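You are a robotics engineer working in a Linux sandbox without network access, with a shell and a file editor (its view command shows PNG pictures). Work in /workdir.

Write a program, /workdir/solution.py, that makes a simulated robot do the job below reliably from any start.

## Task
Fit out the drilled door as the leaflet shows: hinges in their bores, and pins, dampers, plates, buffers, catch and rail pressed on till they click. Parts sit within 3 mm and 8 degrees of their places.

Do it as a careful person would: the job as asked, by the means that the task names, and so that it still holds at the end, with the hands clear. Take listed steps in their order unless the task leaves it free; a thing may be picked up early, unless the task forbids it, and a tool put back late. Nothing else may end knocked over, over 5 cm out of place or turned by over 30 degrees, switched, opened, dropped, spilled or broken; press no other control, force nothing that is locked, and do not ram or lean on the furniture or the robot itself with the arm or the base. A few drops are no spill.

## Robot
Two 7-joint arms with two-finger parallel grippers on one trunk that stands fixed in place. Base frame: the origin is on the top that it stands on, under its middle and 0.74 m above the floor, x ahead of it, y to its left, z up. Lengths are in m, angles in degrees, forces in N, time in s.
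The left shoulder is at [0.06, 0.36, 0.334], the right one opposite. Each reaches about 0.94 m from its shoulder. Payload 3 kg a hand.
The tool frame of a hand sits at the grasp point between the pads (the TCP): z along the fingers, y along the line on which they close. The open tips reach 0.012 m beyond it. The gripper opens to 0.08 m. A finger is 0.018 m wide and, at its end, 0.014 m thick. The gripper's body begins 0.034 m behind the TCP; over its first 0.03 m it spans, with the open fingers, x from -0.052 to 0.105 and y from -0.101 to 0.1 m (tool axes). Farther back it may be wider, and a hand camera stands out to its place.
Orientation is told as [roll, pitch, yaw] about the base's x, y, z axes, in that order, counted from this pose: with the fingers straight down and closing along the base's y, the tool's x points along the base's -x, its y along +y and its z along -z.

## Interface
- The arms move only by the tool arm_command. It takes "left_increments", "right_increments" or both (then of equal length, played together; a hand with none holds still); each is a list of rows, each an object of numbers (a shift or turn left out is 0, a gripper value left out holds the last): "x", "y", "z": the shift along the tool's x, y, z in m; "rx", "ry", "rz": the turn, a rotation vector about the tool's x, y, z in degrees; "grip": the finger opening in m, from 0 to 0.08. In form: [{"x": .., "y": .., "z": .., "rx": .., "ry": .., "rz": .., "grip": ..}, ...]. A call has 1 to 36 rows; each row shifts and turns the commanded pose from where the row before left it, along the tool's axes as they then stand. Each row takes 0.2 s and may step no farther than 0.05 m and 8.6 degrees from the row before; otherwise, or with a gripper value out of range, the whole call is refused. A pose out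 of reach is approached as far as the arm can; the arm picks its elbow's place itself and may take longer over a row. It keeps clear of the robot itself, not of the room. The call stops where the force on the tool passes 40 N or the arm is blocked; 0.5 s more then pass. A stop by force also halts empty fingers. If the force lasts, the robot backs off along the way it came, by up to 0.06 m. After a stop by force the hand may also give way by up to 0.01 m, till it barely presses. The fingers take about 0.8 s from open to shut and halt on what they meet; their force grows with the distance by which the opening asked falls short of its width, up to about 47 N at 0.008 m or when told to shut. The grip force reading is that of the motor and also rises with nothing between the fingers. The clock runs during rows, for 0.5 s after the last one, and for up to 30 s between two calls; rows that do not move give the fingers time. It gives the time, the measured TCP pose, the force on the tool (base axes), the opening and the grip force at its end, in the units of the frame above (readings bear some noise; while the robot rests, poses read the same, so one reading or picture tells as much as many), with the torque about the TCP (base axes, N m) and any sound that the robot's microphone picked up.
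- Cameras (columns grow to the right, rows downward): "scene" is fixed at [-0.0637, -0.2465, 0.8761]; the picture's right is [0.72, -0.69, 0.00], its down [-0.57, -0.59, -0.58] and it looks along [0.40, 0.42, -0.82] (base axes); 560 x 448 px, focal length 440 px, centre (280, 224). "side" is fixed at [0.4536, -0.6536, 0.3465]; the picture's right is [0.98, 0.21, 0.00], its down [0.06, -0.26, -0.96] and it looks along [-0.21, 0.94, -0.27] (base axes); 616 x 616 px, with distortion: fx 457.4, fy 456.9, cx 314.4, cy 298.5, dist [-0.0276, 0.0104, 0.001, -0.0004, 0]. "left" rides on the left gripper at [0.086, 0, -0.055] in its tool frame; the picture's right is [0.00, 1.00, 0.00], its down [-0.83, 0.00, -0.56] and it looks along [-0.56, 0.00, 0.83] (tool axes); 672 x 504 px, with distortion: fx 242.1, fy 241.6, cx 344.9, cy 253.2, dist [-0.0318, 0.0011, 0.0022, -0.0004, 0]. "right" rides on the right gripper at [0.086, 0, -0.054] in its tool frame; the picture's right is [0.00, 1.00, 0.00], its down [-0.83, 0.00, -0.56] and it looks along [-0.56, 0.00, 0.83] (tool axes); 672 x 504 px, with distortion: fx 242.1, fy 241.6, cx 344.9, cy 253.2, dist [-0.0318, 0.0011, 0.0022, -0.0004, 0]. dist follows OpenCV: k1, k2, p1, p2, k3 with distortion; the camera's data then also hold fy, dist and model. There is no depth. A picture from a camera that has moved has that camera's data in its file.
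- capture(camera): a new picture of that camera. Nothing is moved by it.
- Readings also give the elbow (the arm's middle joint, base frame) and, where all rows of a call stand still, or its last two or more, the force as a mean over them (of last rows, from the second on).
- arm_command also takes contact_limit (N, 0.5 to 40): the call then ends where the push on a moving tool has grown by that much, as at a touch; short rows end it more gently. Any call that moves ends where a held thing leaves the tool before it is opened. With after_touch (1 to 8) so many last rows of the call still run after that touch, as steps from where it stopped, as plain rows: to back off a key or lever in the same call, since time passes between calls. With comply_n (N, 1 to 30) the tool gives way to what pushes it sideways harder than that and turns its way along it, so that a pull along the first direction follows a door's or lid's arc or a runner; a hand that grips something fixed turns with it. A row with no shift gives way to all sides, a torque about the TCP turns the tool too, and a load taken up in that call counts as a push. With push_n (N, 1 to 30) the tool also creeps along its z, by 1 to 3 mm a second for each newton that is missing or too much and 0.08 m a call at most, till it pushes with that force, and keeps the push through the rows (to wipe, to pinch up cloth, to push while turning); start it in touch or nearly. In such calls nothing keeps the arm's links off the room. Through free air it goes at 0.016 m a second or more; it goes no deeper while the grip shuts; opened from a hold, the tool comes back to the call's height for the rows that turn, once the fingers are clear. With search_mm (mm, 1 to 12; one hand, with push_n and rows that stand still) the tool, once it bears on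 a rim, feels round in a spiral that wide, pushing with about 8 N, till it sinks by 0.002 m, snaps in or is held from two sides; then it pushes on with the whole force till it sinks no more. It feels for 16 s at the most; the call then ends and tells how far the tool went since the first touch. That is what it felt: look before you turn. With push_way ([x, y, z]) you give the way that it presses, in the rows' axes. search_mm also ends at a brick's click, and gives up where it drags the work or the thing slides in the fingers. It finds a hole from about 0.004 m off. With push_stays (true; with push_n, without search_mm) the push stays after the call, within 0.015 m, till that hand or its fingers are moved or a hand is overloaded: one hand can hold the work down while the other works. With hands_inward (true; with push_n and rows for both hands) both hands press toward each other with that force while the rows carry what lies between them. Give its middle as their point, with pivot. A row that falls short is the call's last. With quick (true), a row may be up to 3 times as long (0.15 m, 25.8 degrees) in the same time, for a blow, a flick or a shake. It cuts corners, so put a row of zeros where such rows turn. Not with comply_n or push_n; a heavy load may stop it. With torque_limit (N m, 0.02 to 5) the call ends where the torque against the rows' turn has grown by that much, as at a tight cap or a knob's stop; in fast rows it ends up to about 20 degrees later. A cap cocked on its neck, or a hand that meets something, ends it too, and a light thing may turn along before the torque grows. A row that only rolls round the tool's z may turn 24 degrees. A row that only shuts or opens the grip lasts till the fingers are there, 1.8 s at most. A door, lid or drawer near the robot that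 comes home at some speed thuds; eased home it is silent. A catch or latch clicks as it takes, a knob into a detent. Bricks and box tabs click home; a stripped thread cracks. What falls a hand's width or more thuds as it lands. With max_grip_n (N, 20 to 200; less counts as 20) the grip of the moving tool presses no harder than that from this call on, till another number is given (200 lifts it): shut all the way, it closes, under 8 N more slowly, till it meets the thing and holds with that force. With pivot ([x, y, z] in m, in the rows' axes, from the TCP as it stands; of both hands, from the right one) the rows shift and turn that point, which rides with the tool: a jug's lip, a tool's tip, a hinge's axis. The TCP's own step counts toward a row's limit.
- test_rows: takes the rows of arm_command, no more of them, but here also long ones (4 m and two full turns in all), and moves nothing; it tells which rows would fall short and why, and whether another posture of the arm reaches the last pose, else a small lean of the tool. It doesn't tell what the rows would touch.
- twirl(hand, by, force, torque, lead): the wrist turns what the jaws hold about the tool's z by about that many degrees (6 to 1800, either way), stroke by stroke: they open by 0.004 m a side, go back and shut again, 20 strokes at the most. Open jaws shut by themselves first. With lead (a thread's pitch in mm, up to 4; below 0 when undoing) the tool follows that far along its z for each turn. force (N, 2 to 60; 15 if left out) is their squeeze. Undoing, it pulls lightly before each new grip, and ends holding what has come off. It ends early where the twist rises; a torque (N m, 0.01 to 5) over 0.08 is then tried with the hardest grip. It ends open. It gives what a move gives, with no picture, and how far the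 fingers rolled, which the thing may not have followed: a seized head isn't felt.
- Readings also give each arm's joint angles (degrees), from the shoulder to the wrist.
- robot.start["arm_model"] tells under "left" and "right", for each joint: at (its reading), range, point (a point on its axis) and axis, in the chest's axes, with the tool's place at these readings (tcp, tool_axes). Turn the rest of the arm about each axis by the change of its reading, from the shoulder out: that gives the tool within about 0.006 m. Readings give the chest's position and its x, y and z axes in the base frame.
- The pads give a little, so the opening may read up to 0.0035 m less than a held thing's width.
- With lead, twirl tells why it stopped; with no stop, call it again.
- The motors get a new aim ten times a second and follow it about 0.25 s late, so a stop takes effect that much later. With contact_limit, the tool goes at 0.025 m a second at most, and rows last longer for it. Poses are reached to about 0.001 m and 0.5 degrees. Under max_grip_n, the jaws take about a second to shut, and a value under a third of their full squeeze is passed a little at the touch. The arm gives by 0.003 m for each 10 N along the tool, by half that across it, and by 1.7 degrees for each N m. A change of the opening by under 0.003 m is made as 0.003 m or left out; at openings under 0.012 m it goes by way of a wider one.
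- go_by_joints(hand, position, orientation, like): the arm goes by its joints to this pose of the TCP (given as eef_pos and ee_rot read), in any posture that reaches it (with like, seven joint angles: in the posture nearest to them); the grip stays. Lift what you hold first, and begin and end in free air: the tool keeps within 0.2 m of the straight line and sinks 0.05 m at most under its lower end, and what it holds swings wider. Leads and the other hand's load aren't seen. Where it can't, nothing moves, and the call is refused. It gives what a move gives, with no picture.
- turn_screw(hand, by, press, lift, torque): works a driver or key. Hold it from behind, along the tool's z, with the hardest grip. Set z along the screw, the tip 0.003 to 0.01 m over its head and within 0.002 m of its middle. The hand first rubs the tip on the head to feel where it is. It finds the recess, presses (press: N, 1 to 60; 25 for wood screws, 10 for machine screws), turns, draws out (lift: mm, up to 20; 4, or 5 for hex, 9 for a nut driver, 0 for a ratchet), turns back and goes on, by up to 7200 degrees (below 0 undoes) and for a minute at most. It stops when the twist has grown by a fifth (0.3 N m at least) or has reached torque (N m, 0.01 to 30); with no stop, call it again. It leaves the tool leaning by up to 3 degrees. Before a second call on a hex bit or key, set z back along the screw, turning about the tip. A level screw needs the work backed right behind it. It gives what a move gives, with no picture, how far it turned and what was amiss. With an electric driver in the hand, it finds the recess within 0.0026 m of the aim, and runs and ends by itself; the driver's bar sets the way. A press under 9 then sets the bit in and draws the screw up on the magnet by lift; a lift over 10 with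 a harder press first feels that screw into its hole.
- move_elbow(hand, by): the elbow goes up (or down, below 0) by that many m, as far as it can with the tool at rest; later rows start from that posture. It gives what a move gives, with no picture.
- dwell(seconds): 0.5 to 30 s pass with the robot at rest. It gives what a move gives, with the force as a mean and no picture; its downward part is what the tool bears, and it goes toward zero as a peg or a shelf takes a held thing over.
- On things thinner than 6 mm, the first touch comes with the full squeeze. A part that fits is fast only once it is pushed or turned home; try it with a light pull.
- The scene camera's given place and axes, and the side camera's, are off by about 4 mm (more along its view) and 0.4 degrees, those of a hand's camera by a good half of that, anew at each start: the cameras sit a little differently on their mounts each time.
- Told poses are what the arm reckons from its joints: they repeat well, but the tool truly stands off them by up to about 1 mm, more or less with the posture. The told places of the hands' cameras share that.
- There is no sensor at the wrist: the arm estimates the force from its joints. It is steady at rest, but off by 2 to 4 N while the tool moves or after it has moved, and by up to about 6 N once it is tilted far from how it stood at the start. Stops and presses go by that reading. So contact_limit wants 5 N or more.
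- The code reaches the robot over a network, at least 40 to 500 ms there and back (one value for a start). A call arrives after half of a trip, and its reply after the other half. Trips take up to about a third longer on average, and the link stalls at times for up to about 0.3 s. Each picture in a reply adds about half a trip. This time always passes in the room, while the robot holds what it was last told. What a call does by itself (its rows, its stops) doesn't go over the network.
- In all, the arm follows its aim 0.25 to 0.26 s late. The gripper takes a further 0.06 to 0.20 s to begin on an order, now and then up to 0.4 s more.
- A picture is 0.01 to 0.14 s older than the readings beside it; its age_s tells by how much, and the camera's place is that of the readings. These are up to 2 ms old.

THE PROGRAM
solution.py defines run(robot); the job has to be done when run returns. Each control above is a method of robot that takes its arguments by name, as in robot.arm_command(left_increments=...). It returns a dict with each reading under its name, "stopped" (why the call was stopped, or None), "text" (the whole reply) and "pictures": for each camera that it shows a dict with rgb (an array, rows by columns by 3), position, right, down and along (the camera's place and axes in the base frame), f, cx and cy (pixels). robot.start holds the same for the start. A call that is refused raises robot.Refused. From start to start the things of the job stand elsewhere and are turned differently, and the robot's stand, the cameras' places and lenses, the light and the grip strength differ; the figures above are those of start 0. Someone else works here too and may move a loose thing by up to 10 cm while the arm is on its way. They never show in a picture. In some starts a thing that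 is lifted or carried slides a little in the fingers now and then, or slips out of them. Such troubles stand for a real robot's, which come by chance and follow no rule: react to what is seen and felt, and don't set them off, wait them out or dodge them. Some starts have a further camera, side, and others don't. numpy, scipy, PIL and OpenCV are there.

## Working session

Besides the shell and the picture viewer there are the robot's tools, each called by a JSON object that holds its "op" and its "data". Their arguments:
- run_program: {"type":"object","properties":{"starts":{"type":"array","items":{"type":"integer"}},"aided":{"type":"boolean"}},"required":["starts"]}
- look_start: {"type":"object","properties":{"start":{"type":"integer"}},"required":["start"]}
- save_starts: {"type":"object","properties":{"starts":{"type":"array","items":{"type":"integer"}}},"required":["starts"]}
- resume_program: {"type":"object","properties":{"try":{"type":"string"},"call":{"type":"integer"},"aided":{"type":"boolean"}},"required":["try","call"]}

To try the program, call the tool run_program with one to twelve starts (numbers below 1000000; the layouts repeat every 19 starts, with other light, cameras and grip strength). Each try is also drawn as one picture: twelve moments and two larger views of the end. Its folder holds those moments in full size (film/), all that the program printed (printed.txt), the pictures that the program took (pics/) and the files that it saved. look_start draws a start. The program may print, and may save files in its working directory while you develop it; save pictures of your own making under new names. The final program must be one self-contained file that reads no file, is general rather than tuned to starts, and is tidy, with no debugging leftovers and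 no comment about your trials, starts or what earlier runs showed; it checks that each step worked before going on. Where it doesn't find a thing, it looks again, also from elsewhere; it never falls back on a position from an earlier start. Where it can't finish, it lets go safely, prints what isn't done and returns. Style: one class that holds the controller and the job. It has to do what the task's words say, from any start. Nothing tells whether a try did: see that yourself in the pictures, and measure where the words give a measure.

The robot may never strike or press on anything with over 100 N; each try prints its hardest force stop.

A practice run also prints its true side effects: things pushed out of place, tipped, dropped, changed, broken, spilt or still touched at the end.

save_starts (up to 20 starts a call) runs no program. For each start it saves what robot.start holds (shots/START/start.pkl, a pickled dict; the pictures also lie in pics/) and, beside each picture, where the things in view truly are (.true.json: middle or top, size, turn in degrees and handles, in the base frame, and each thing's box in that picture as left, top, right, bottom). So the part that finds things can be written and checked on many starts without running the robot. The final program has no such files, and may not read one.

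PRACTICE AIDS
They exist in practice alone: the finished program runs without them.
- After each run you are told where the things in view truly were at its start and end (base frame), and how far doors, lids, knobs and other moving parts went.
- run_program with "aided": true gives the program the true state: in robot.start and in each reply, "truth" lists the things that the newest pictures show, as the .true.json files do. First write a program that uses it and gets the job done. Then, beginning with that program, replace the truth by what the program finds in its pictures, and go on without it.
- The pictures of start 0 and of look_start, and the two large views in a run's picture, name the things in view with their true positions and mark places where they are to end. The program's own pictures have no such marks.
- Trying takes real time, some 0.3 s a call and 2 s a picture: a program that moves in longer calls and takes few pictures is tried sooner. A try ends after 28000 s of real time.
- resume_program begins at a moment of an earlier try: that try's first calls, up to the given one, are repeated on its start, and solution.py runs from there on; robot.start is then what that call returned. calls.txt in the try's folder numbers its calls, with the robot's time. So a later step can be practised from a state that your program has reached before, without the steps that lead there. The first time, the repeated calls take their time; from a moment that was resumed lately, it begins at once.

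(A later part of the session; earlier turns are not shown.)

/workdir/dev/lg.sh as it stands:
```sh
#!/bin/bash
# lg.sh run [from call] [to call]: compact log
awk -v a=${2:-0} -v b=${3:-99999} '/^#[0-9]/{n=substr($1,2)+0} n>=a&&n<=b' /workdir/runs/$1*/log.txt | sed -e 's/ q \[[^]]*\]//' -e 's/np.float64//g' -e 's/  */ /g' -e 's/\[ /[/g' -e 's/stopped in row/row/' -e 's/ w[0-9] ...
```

View /workdir/runs/012_start11/film.png

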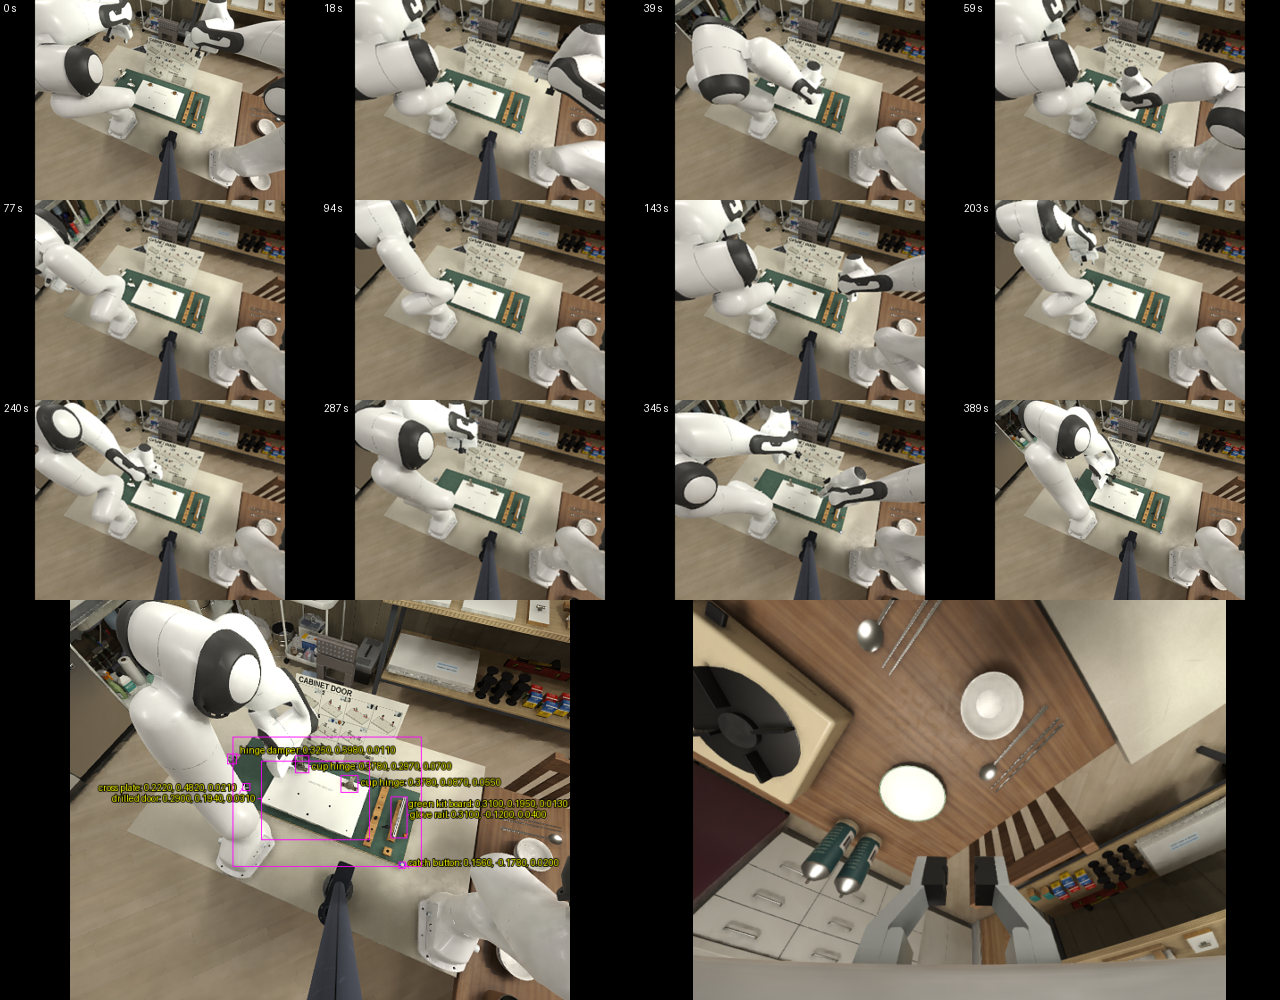

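```bash
cd /workdir/runs; sed -i "s/-e 's\/stopped in row\/row\/'/-e 's\/head pan, tilt: \\\\[[^]]*\\\\]\/\/' -e 's\/stopped in row\/row\/'/" ../dev/lg.sh; grep -c heard 012_start11/log.txt; grep heard 012_start16/log.txt | sed 's/ q \[[^]]*\]//' | cut -c1-260;  ../dev/lg.sh 012_start16 76 | grep "TRUTH\|SETB\|SEATED\|height\|press\|search\|plans\|reached\|REFUS\|inspect\|stop\|found" | cut -c1-170
```

```text
0
 found rail [309.4 -219.5 39.5] 0
 found catch [126.1 -247.8 11.4] 48.63
 found buffer [337.2 -279.5 16.3] 44.14
 found pin [194.2 -183.4 15. ] 38.13
 found buffer [209.5 -310.5 6.8] 35.12
 found pin [330.5 -118.1 14.8] 33.61
 found pin [194.4 -144.1 25.3] 27.66
 found pin [287. -144.5 23.8] 24.12
 plans hinge [('l', 'F', 2.5), ('l', 'M', 18.5), ('r', 'F', 3.7), ('r', 'M', 19.4)]
 view 25 fetch/inspect/close_views
 view 26 fetch/inspect/close_views
 view 27 fetch/inspect/close_views
 inspect hinge [(146, 'hinge', (1.0)), (1, 'damper', (-1.0)), (0, 'damper', (0.0)), (-4, 'damper', (-0.1))] [324.1 344.3 44.5]
 TRUTH hinge [325. 345. 44.] yaw -90.0 tilt 0 mine-true [-0.9 -0.7 0.5] my tilt 0 yaw -91
 plans hinge [('l', 'F', 3.0), ('l', 'M', 19.0), ('r', 'F', 3.5), ('r', 'M', 19.2)]
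 reached [0.1 -0. 0. ] [-0. -0.2 -0.1]
 TRUTH hinge [380. 200. 75.] yaw -90.0 tilt 1 mine-true [-0.3 -0.2 0.5] my tilt 1 yaw -90
 height 0.59 of 12
 pressed 0.59 [0.6 0. ] 0
 TRUTH hinge [377. 200. 50.] yaw -90.0 tilt 1 mine-true [-0.8 -0.4 0.9] my tilt 0 yaw -91
 SEATED hinge 0
 plans hinge [('l', 'F', inf), ('l', 'M', 18.3), ('l', 'P', 7.5), ('r', 'F', inf), ('r', 'M', inf)]
 view 31 fetch/inspect/close_views
 view 32 fetch/inspect/close_views
 view 33 fetch/inspect/close_views
 inspect hinge [(94, 'hinge', (-0.0)), (6, 'hinge', (-0.1)), (1, 'damper', (-0.0)), (-14, 'plate', (0.1))] [526.5 484.3 15.1]
 TRUTH hinge [528. 485. 16.] yaw -74.0 tilt 92 mine-true [-1.5 -0.7 -0.9] my tilt 92 yaw -253
 plans hinge [('l', 'F', inf), ('l', 'M', 18.6), ('l', 'P', 7.8), ('r', 'F', inf), ('r', 'M', inf)]
 reached [0.8 -0.1 -0.5] [-0.2 -0.2 -0. ]
 reached [0.4 -0.1 0.3] [-0.3 -0.2 0.1]
 TRUTH hinge [376. -10. 78.] yaw -90.0 tilt 0 mine-true [-0.9 0.1 -1. ] my tilt 1 yaw -90
 height -0.25 of 12
 pressed -0.25 [-0.3 0.1] 0
 TRUTH hinge [380. -10. 50.] yaw -90.0 tilt 6 mine-true [-2.9 0.7 2.1] my tilt 2 yaw -90
 SEATED hinge 0
 plans pin [('l', 'F', inf), ('l', 'M', inf), ('r', 'F', inf), ('r', 'M', inf), ('l', 'M', 21.0), ('r', 'M', 22.7)]
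 view 40 fetch/inspect/close_views
 view 41 fetch/inspect/close_views
 view 42 fetch/inspect/close_views
 inspect pin [(45, 'pin', (-0.0)), (23, 'pin', (-0.0)), (9, 'pin', (1.0)), (8, 'pin', (-1.0))] [193.6 -184.2 15.5]
 TRUTH pin [195. -183. 15.] yaw 125.0 tilt 90 mine-true [-1.4 -1.2 0.5] my tilt 90 yaw -55
 plans pin [('l', 'F', inf), ('l', 'M', inf), ('r', 'F', inf), ('r', 'M', inf), ('l', 'M', 20.8), ('r', 'M', 22.8)]
 reached [-0.3 -0.1 0.3] [0.1 -0.1 0. ]
 plans pin [('l', 'F', inf), ('l', 'M', 28.6), ('l', 'P', 11.8), ('l', 'P', 11.7), ('l', 'P', inf), ('l', 'P', inf), ('l', 'P', 12.5), ('l', 'P', 12.8), ('r', 'F', inf), 
 view 44 fetch/inspect/close_views
 view 45 fetch/inspect/close_views
 view 46 fetch/inspect/close_views
 inspect pin [(48, 'pin', (-0.1)), (26, 'pin', (-0.0)), (24, 'pin', (1.0)), (11, 'pin', (1.0))] [316.4 94.9 33.7]
 TRUTH pin [317. 94. 33.] yaw -18.0 tilt 90 mine-true [-0.6 0.9 0.7] my tilt 90 yaw -198
 plans pin [('l', 'F', inf), ('l', 'M', 28.5), ('l', 'P', 12.6), ('l', 'P', 14.0), ('l', 'P', inf), ('l', 'P', inf), ('l', 'P', 12.2), ('l', 'P', 11.6), ('l', 'P', inf), 
 view 47 fetch/inspect/close_views
 view 48 fetch/inspect/close_views
 view 49 fetch/inspect/close_views
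 inspect pin [(44, 'pin', (-0.0)), (31, 'pin', (-0.0)), (15, 'pin', (1.0)), (13, 'pin', (1.0))] [315.9 94.3 33.4]
 TRUTH pin [317. 94. 33.] yaw -18.0 tilt 90 mine-true [-1.1 0.3 0.4] my tilt 90 yaw -199
 plans pin [('l', 'F', inf), ('l', 'M', 28.6), ('l', 'P', 11.6), ('l', 'P', 13.7), ('l', 'P', inf), ('l', 'P', inf), ('l', 'P', 12.6), ('l', 'P', 11.0)]
 reached [-0.3 -0.2 0. ] [-0.2 -0.1 0.1]
 reached [-0.4 -0.4 0.1] [0.1 -0. 0.2]
 TRUTH pin [371. 225. 56.] yaw -59.0 tilt 1 mine-true [0.1 1. -0.1] my tilt 0 yaw 15
 height 5.89 of 12
 pressed 0.99 [-0. 1.] 0
 TRUTH pin [371. 224. 30.] yaw -59.0 tilt 4 mine-true [0. -0.3 1.7] my tilt 1 yaw -90
 SEATED pin 0
 plans pin [('l', 'F', inf), ('l', 'M', inf), ('r', 'F', inf), ('r', 'M', inf), ('l', 'M', 21.2), ('r', 'M', 22.0)]
 view 56 fetch/inspect/close_views
 view 57 fetch/inspect/close_views
 view 58 fetch/inspect/close_views
 inspect pin [(40, 'pin', (-0.1)), (25, 'pin', (-0.2)), (19, 'pin', (1.0)), (4, 'pin', (-1.0))] [330.4 -117.8 15.2]
 TRUTH pin [332. -117. 15.] yaw 95.0 tilt 90 mine-true [-1.6 -0.8 0.2] my tilt 90 yaw -86
 plans pin [('l', 'F', inf), ('l', 'M', inf), ('r', 'F', inf), ('r', 'M', inf), ('l', 'M', 21.3), ('r', 'M', 21.4)]
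 reached [0.5 -0. -0.6] [0.2 0. -0.4]
 plans pin [('l', 'F', inf), ('l', 'M', 28.6), ('l', 'P', 10.9), ('l', 'P', 11.5), ('l', 'P', inf), ('l', 'P', inf), ('r', 'F', inf), ('r', 'M', 28.6), ('r', 'P', 10.5), 
 view 60 fetch/inspect/close_views
 view 61 fetch/inspect/close_views
 view 62 fetch/inspect/close_views
 inspect pin [(46, 'pin', (-0.0)), (26, 'pin', (-0.0)), (23, 'pin', (1.0)), (11, 'pin', (1.0))] [313. 94.8 33.5]
 TRUTH pin [314. 95. 33.] yaw 131.0 tilt 90 mine-true [-1. -0.2 0.5] my tilt 90 yaw -43
 plans pin [('l', 'F', inf), ('l', 'M', 28.4), ('l', 'P', 10.6), ('l', 'P', 12.1), ('l', 'P', inf), ('l', 'P', inf), ('r', 'F', inf), ('r', 'M', 28.7), ('r', 'P', 10.9), 
 view 63 fetch/inspect/close_views
 view 64 fetch/inspect/close_views
 view 65 fetch/inspect/close_views
 inspect pin [(49, 'pin', (-0.0)), (30, 'pin', (-0.0)), (22, 'pin', (1.0)), (14, 'pin', (1.0))] [312.7 94. 33.2]
 TRUTH pin [314. 95. 33.] yaw 131.0 tilt 90 mine-true [-1.3 -1. 0.2] my tilt 90 yaw -48
 plans pin [('l', 'F', inf), ('l', 'M', 28.5), ('l', 'P', 12.9), ('l', 'P', 10.4), ('l', 'P', inf)]
 reached [-0.7 -0.4 0.1] [0.2 -0.1 -0. ]
 reached [-0.1 -0.1 -0.1] [-0.1 0.1 -0. ]
 TRUTH pin [370. 175. 55.] yaw 42.0 tilt 1 mine-true [-0.6 -0. -0. ] my tilt 2 yaw -240
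 height 5.77 of 12
#361 t744 R [-5.8 -0.1 18.9] x20 {cl: 30} -> [365.1 171.7 42.5] [0.2 17.6 -150.1] F [0.5 2.3 1.3] gap 11.2 stops so far: 1, the hardest at 40 N | row 17 (right hand): the
 pressed 1.42 [0.4 0.4] 0
#362 t745 R [0 0 0] x1 [19.0] -> [365.1 171.8 42.5] [0.1 17.6 -150.1] F [0.8 2.7 1.6] gap 19.3 stops so far: 1, the hardest at 40 N
#363 t747 R [-0. -0. -35.] x5 -> [355.9 166.6 75.5] [0.2 17.6 -150.1] F [1.4 1.8 1.3] gap 19.3 stops so far: 1, the hardest at 40 N
 TRUTH pin [371. 175. 30.] yaw 42.0 tilt 0 mine-true [-0.1 0.9 0.7] my tilt 0 yaw -90
 SEATED pin 0
 plans pin [('l', 'F', 4.5), ('l', 'M', 19.0), ('r', 'F', 4.4), ('r', 'M', 19.4)]
#365 t750 R [11.9 0.1 -37.7] x3 -> [355.8 166.1 115.5] [0.2 17.6 -150.1] F [1.7 2.3 1.7] gap 19.3 stops so far: 1, the hardest at 40 N
#366 t751 R [0 0 0] x1 [80.0] -> [355.8 166.1 115.2] [0.2 17.6 -150.1] F [1.6 2. 1.8] gap 80.1 stops so far: 1, the hardest at 40 N
#367 t753 R J err [-0.1 -0.5 -0.1] dq 0 -> [187.7 -142.5 135.1] [12.2 -23.7 -163.8] F [-0.3 1.2 -0.2] gap 80.1 stops so far: 1, the hardest at 40 N
 view 72 fetch/inspect/close_views
#369 t759 R J err [0.4 0.1 0.2] dq 8 -> [236.2 -83.8 111.6] [-8. 14.1 22.2] F [0.8 1.2 0.8] gap 80.1 stops so far: 1, the hardest at 40 N
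 view 73 fetch/inspect/close_views
#371 t762 R J err [-0.3 0.2 -0.6] dq 4 -> [262.9 -122.7 110.8] [4.1 2.3 77.5] F [1.2 1.8 1.5] gap 80.1 stops so far: 1, the hardest at 40 N
 view 74 fetch/inspect/close_views
 inspect pin [(31, 'pin', (1.0)), (26, 'pin', (-1.0)), (23, 'pin', (1.0)), (18, 'pin', (1.0))] [194.3 -144.6 24.1]
 TRUTH pin [195. -145. 24.] yaw -90.0 tilt 0 mine-true [-0.7 0.4 0.1] my tilt 0 yaw -90
 plans pin [('l', 'F', inf), ('l', 'M', 18.3), ('l', 'P', inf), ('l', 'P', inf), ('l', 'P', inf), ('l', 'P', inf), ('l', 'P', inf), ('l', 'P', inf), ('r', 'F', inf), ('r'
#373 t772 R J err [0.4 -0.4 0.1] dq 3 -> [386.3 -220.1 167.7] [2.8 2. 45.6] F [-0.6 2.2 1.2] gap 80.1 stops so far: 1, the hardest at 40 N
#374 t774 R J err [0.2 -0.5 0.1] dq 2 -> [443.1 -370.8 237.9] [1.7 1.1 14. ] F [1.1 1.7 1. ] gap 80.1 stops so far: 1, the hardest at 40 N
#375 t776 R J err [-0.6 -0.2 0. ] dq 0 -> [417.6 -523.9 313. ] [0.9 -0.1 -16.3] F [-0.8 0.6 1.2] gap 80.1 stops so far: 1, the hardest at 40 N
#376 t778 R J err [-0. -0.2 -0.1] dq 0 -> [335.3 -635.9 381.3] [0.3 -0.1 -44.9] F [1.4 2.3 2.5] gap 80.1 stops so far: 1, the hardest at 40 N
#377 t780 L [0 0 0] x1 [80.0] -> [335.3 634.9 382. ] [0. 0.1 44.9] F [-0.1 0.1 -0.4] gap 80.1 stops so far: 1, the hardest at 40 N
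#378 t782 L J err [-0.1 -0. 0.1] dq 0 -> [526.9 414.4 308.4] [5.4 -0.6 -1.9] F [-0.1 1.1 -0.5] gap 80.1 stops so far: 1, the hardest at 40 N
#379 t785 L J err [-0.1 0.7 0.2] dq 1 -> [502.1 63.9 216.3] [5.3 -2. -50.8] F [-0.7 -0.5 0.9] gap 80.1 stops so far: 1, the hardest at 40 N
#380 t787 L J err [0.8 0.1 -0.1] dq 1 -> [197.1 -197.5 122. ] [0.4 -7.7 -98.5] F [-1.3 0.2 -0.3] gap 80.1 stops so far: 1, the hardest at 40 N
 view 75 fetch/inspect/close_views
#382 t790 L J err [0.1 0.3 -0.1] dq 0 -> [197.4 -197.1 146.6] [0.5 -7.7 -98.5] F [-1.3 0.4 -0.8] gap 80.1 stops so far: 1, the hardest at 40 N
#383 t793 L J err [-0.5 -0.2 0.1] dq 1 -> [208.2 -227. 117.3] [-8.4 -23.9 -163.4] F [0. -0.8 -1.7] gap 80.1 stops so far: 1, the hardest at 40 N
 view 76 fetch/inspect/close_views
#385 t796 L J err [-0.1 0.6 0.2] dq 0 -> [335.7 -28.6 153. ] [-0.1 0.2 128.7] F [0.3 -0.3 0.2] gap 80.1 stops so far: 1, the hardest at 40 N
#386 t798 L J err [0.5 0.7 -0.2] dq 0 -> [146.5 -99.4 120.2] [-4.1 -4.1 94.7] F [-0.8 0.2 0.4] gap 80.1 stops so far: 1, the hardest at 40 N
 view 77 fetch/inspect/close_views
 inspect pin [(29, 'pin', (1.0)), (25, 'pin', (-1.0)), (17, 'pin', (1.0)), (11, 'buffer', (1.0))] [194.4 -145.4 23.2]
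 TRUTH pin [195. -145. 24.] yaw -90.0 tilt 0 mine-true [-0.6 -0.4 -0.8] my tilt 0 yaw -90
 plans pin [('l', 'F', inf), ('l', 'M', 18.4), ('l', 'P', inf), ('l', 'P', inf), ('l', 'P', inf), ('l', 'P', inf), ('l', 'P', inf)]
#388 t807 L [0 0 0] x1 [19.0] -> [145.8 -99.5 120.1] [-4.1 -4.1 94.7] F [-0.5 0.3 0.3] gap 19.6 stops so far: 1, the hardest at 40 N
#389 t809 L J err [0.2 0.4 0.5] dq 2 -> [163.6 -116. 103. ] [-4.8 -0.5 174.8] F [-0.5 0. -0.1] gap 19.6 stops so far: 1, the hardest at 40 N
#390 t812 L J err [0.1 -0.5 -0.3] dq 2 -> [194.5 -145.9 112.7] [0. 0.1 -104.9] F [0.1 0.2 -0.9] gap 19.6 stops so far: 1, the hardest at 40 N
#391 t813 L J err [0.3 -0.1 0.2] dq 2 -> [194.7 -145.5 73.2] [0. 0.1 -105.1] F [-0.1 -0.2 1.1] gap 19.6 stops so far: 1, the hardest at 40 N
#393 t815 L [-0.3 -0.1 21.1] x2 -> [194.7 -145.5 52.1] [0. 0.1 -105.1] F [-0.9 0.2 -0.3] gap 19.6 stops so far: 1, the hardest at 40 N
#394 t817 L [-0.3 -0.1 14. ] x8 {cl: 6} -> [194.3 -145.5 37. ] [0. 0.1 -105.1] F [-1.1 0.7 0. ] gap 19.6 stops so far: 1, the hardest at 40 N
 reached [0.2 -0.3 1.1] [-0. 0.1 0.1]
#395 t818 L [0 0 0] x1 [0.0] -> [194.3 -145.6 37.1] [0. 0.1 -104.6] F [-1. 0.7 -0.2] gap 11.2 stops so far: 1, the hardest at 40 N
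#396 t820 L [0.1 0. -30. ] x6 -> [194.2 -145.9 67.5] [0. 0.1 -104.6] F [-1. -0.1 -0.3] gap 11.2 stops so far: 1, the hardest at 40 N
#397 t822 L J err [0.1 -0. -0.4] dq 3 -> [194.1 -146.4 117.5] [0. 0.1 -104.6] F [-0.7 0.8 2.1] gap 11.2 stops so far: 1, the hardest at 40 N
#398 t824 L J err [0.1 0.8 0.3] dq 6 -> [314.5 95.7 116.7] [-0.1 0.1 -60. ] F [-0.1 -0.1 1. ] gap 11.2 stops so far: 1, the hardest at 40 N
#399 t825 L J err [-0.1 -0.3 -0.1] dq 2 -> [314.3 94.6 66.3] [0.3 0.1 -60. ] F [-0.7 -0.4 0. ] gap 11.2 stops so far: 1, the hardest at 40 N
#400 t829 L [0.2 0.2 15.9] x16 {cl: 5} -> [314.6 95.1 51.3] [-0.4 -0.1 -60. ] F [-1.6 0.5 3. ] gap 11.2 stops so far: 1, the hardest at 40 N
#401 t830 L [0 0 0] x1 [19.0] -> [314.5 95. 50.4] [-0.4 0. -60. ] F [-1.1 0. 0.6] gap 19.3 stops so far: 1, the hardest at 40 N
#402 t832 L [0. -0. -35.] x5 -> [314.4 95.2 85. ] [-0.4 -0.1 -60. ] F [-0.2 -0.4 -0.2] gap 19.3 stops so far: 1, the hardest at 40 N
 plans pin [('l', 'F', 3.9), ('l', 'M', 28.2), ('r', 'F', 3.8), ('r', 'M', 28.0)]
#403 t836 L J err [0.1 -0.3 0.7] dq 1 -> [397.1 232.2 244.4] [-0.1 0.1 -17.4] F [0. -0.2 0.6] gap 19.3 stops so far: 1, the hardest at 40 N
#404 t837 L J err [0. 0.4 0.6] dq 0 -> [434.9 433. 313.2] [-0.9 -0.1 13.3] F [-0.5 -0.5 0.5] gap 19.3 stops so far: 1, the hardest at 40 N
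#405 t840 L J err [1. -0.5 -0.3] dq 0 -> [336.3 634.6 381.1] [0. -0.1 45. ] F [-0.6 -0.2 0.9] gap 19.3 stops so far: 1, the hardest at 40 N
#406 t842 R J err [-0.3 0.4 -0.1] dq 3 -> [543.2 -294.4 256.9] [1.3 1.5 11.8] F [2.3 0.3 0.9] gap 80.1 stops so far: 1, the hardest at 40 N
#407 t844 R J err [-0.3 0.2 -0.1] dq 1 -> [313. 137.8 154.8] [17.2 -5.1 64.7] F [0.6 1.2 2.2] gap 80.1 stops so far: 1, the hardest at 40 N
#408 t845 R J err [-0.7 0.4 -0.2] dq 1 -> [312.6 138. 129.7] [17.4 -5.2 64.6] F [1.2 1.1 2.1] gap 80.1 stops so far: 1, the hardest at 40 N
 view 79 fetch/inspect/close_views
#410 t849 R J err [-0.4 0.2 -0.2] dq 1 -> [315.7 137.2 139.9] [-8.3 -24.5 173.6] F [-0.6 1.4 2.4] gap 80.1 stops so far: 1, the hardest at 40 N
 view 80 fetch/inspect/close_views
#412 t851 R J err [0. -0.2 -0.5] dq 1 -> [236.6 128.2 126.8] [7.6 -17.1 -131.3] F [-0.1 0.2 -0.1] gap 80.1 stops so far: 1, the hardest at 40 N
 view 81 fetch/inspect/close_views
 inspect pin [(54, 'pin', (1.0)), (19, 'pin', (1.0)), (14, 'pin', (1.0)), (13, 'pin', (-1.0))] [313.3 96.2 38.9]
 TRUTH pin [314. 96. 38.] yaw -45.0 tilt 0 mine-true [-0.7 0.2 0.9] my tilt 0 yaw -90
 plans pin [('l', 'F', 4.4), ('l', 'M', 28.3), ('r', 'F', 3.9), ('r', 'M', 27.8)]
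#414 t856 R [0 0 0] x1 [19.0] -> [236.7 128.2 126.7] [7.6 -17.1 -131.6] F [-0.4 0.4 -0.5] gap 19.6 stops so far: 1, the hardest at 40 N
#415 t858 R J err [0.3 -0.1 0.3] dq 2 -> [314.7 100. 131.5] [12. -6.1 -172.8] F [0.3 -0.1 0.4] gap 19.6 stops so far: 1, the hardest at 40 N
#416 t860 R J err [-0.1 0.1 -0.2] dq 3 -> [401.9 75.7 193.1] [-0.1 -0.3 145.3] F [0.5 1.8 0.2] gap 19.6 stops so far: 1, the hardest at 40 N
#417 t862 R J err [-0.4 -0.1 -0.5] dq 1 -> [303.2 101.8 86.6] [-0.1 15.1 150. ] F [0.2 1.3 0.6] gap 19.6 stops so far: 1, the hardest at 40 N
#419 t863 R [0.6 -0.1 20.8] x2 -> [308.9 99.3 67. ] [0. 14.9 150. ] F [-0.3 -0.8 1. ] gap 19.6 stops so far: 1, the hardest at 40 N
#420 t864 R [-0.3 0.5 0.3] x1 -> [309. 99. 67.1] [0. 15. 150.] F [-0.4 -0.6 1.1] gap 19.6 stops so far: 1, the hardest at 40 N
#421 t865 R [-0.5 0.3 0.3] x1 -> [308.1 98.9 65.9] [0.2 14.5 150.1] F [-0.5 -0.3 1.3] gap 19.6 stops so far: 1, the hardest at 40 N
#422 t868 R [0.5 -0.2 13.4] x7 {cl: 6} -> [311.3 96.4 54. ] [0.2 14.8 149.7] F [1.1 0.3 0.8] gap 19.6 stops so far: 1, the hardest at 40 N
 reached [0.4 0.8 -0.8] [-0.2 -0.1 0.3]
#423 t869 R [0 0 0] x1 [0.0] -> [311.2 96.3 54. ] [0.2 14.8 149.7] F [0.9 0.3 1.1] gap 10.9 stops so far: 1, the hardest at 40 N
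#424 t871 R [7.7 0.1 -29. ] x6 -> [311.9 96.3 83.4] [0.2 14.8 149.7] F [-0.3 0.6 0.9] gap 10.9 stops so far: 1, the hardest at 40 N
#425 t872 R J err [-0.2 -0.6 0.5] dq 2 -> [356.8 37.2 167.5] [0.1 14.8 119.8] F [1.2 1.2 -0.8] gap 10.9 stops so far: 1, the hardest at 40 N
#426 t874 R J err [0.2 0.3 -0.3] dq 2 -> [370. 15.7 70. ] [0. 14.8 119.8] F [0.4 1.1 2.3] gap 10.9 stops so far: 1, the hardest at 40 N
 TRUTH pin [371. 13. 54.] yaw -74.0 tilt 1 mine-true [0. 0.6 0.4] my tilt 0 yaw -120
#428 t875 R [-2.7 -0.1 10.2] x1 -> [369.8 15.8 59.6] [0.3 15.2 119.9] F [0.9 0.2 0.6] gap 10.9 stops so far: 1, the hardest at 40 N
#429 t878 R [-4.3 -0.3 16.6] x9 {cl: 8} -> [369.9 15.8 52.3] [0.3 15.2 119.9] F [0.3 0.7 0.5] gap 10.9 stops so far: 1, the hardest at 40 N | row 7 (right hand): TOUCH
 height 7.9 of 12
#430 t882 R [-5.7 -0.1 21.1] x22 {cl: 30} -> [370. 16.5 45.7] [0.2 15. 119.9] F [-0.8 3.4 -2.5] gap 11.2 stops so far: 1, the hardest at 40 N | row 17 (right hand): TOUCH
 pressed 1.29 [-0.2 0.7] 0
#431 t883 R [0 0 0] x1 [19.0] -> [369.9 15.6 47.6] [0.2 15. 119.9] F [1.2 1. -0.1] gap 19.0 stops so far: 1, the hardest at 40 N
#432 t885 R [0. 0. -35.] x5 -> [365. 23.6 80.9] [0.2 15. 119.9] F [1.1 1.8 -0.7] gap 19.0 stops so far: 1, the hardest at 40 N
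 TRUTH pin [371. 13. 30.] yaw -73.0 tilt 4 mine-true [-0.3 0.1 -1.4] my tilt 0 yaw -90
 SEATED pin 0
```

```bash
cd /workdir; ls; ls dev dev/src; wc -l dev/src/*.py
```

```text
dev
pics
runs
shots
solution.py
start0
dev:
__pycache__
base.py
c2left.npy
cal0.py
col2.py
collect.py
crop.py
d2.py
devkit.py
dims.py
dv.py
e1.py
ex.py
fake.py
gv.py
job.py
kin.py
lay.py
leafrect.py
lf.py
lg.sh
mont.py
pr.sh
pt.py
rt.py
s1.py
s2.py
src
st.py
t1.py
t2.py
t3.py
t4.py
vis0.py
vt.py
vt2.py

dev/src:
__pycache__
a_geo.py
b_things.py
c_vis.py
d_ctl.py
  209 dev/src/a_geo.py
  150 dev/src/b_things.py
  299 dev/src/c_vis.py
  633 dev/src/d_ctl.py
 1291 total
```

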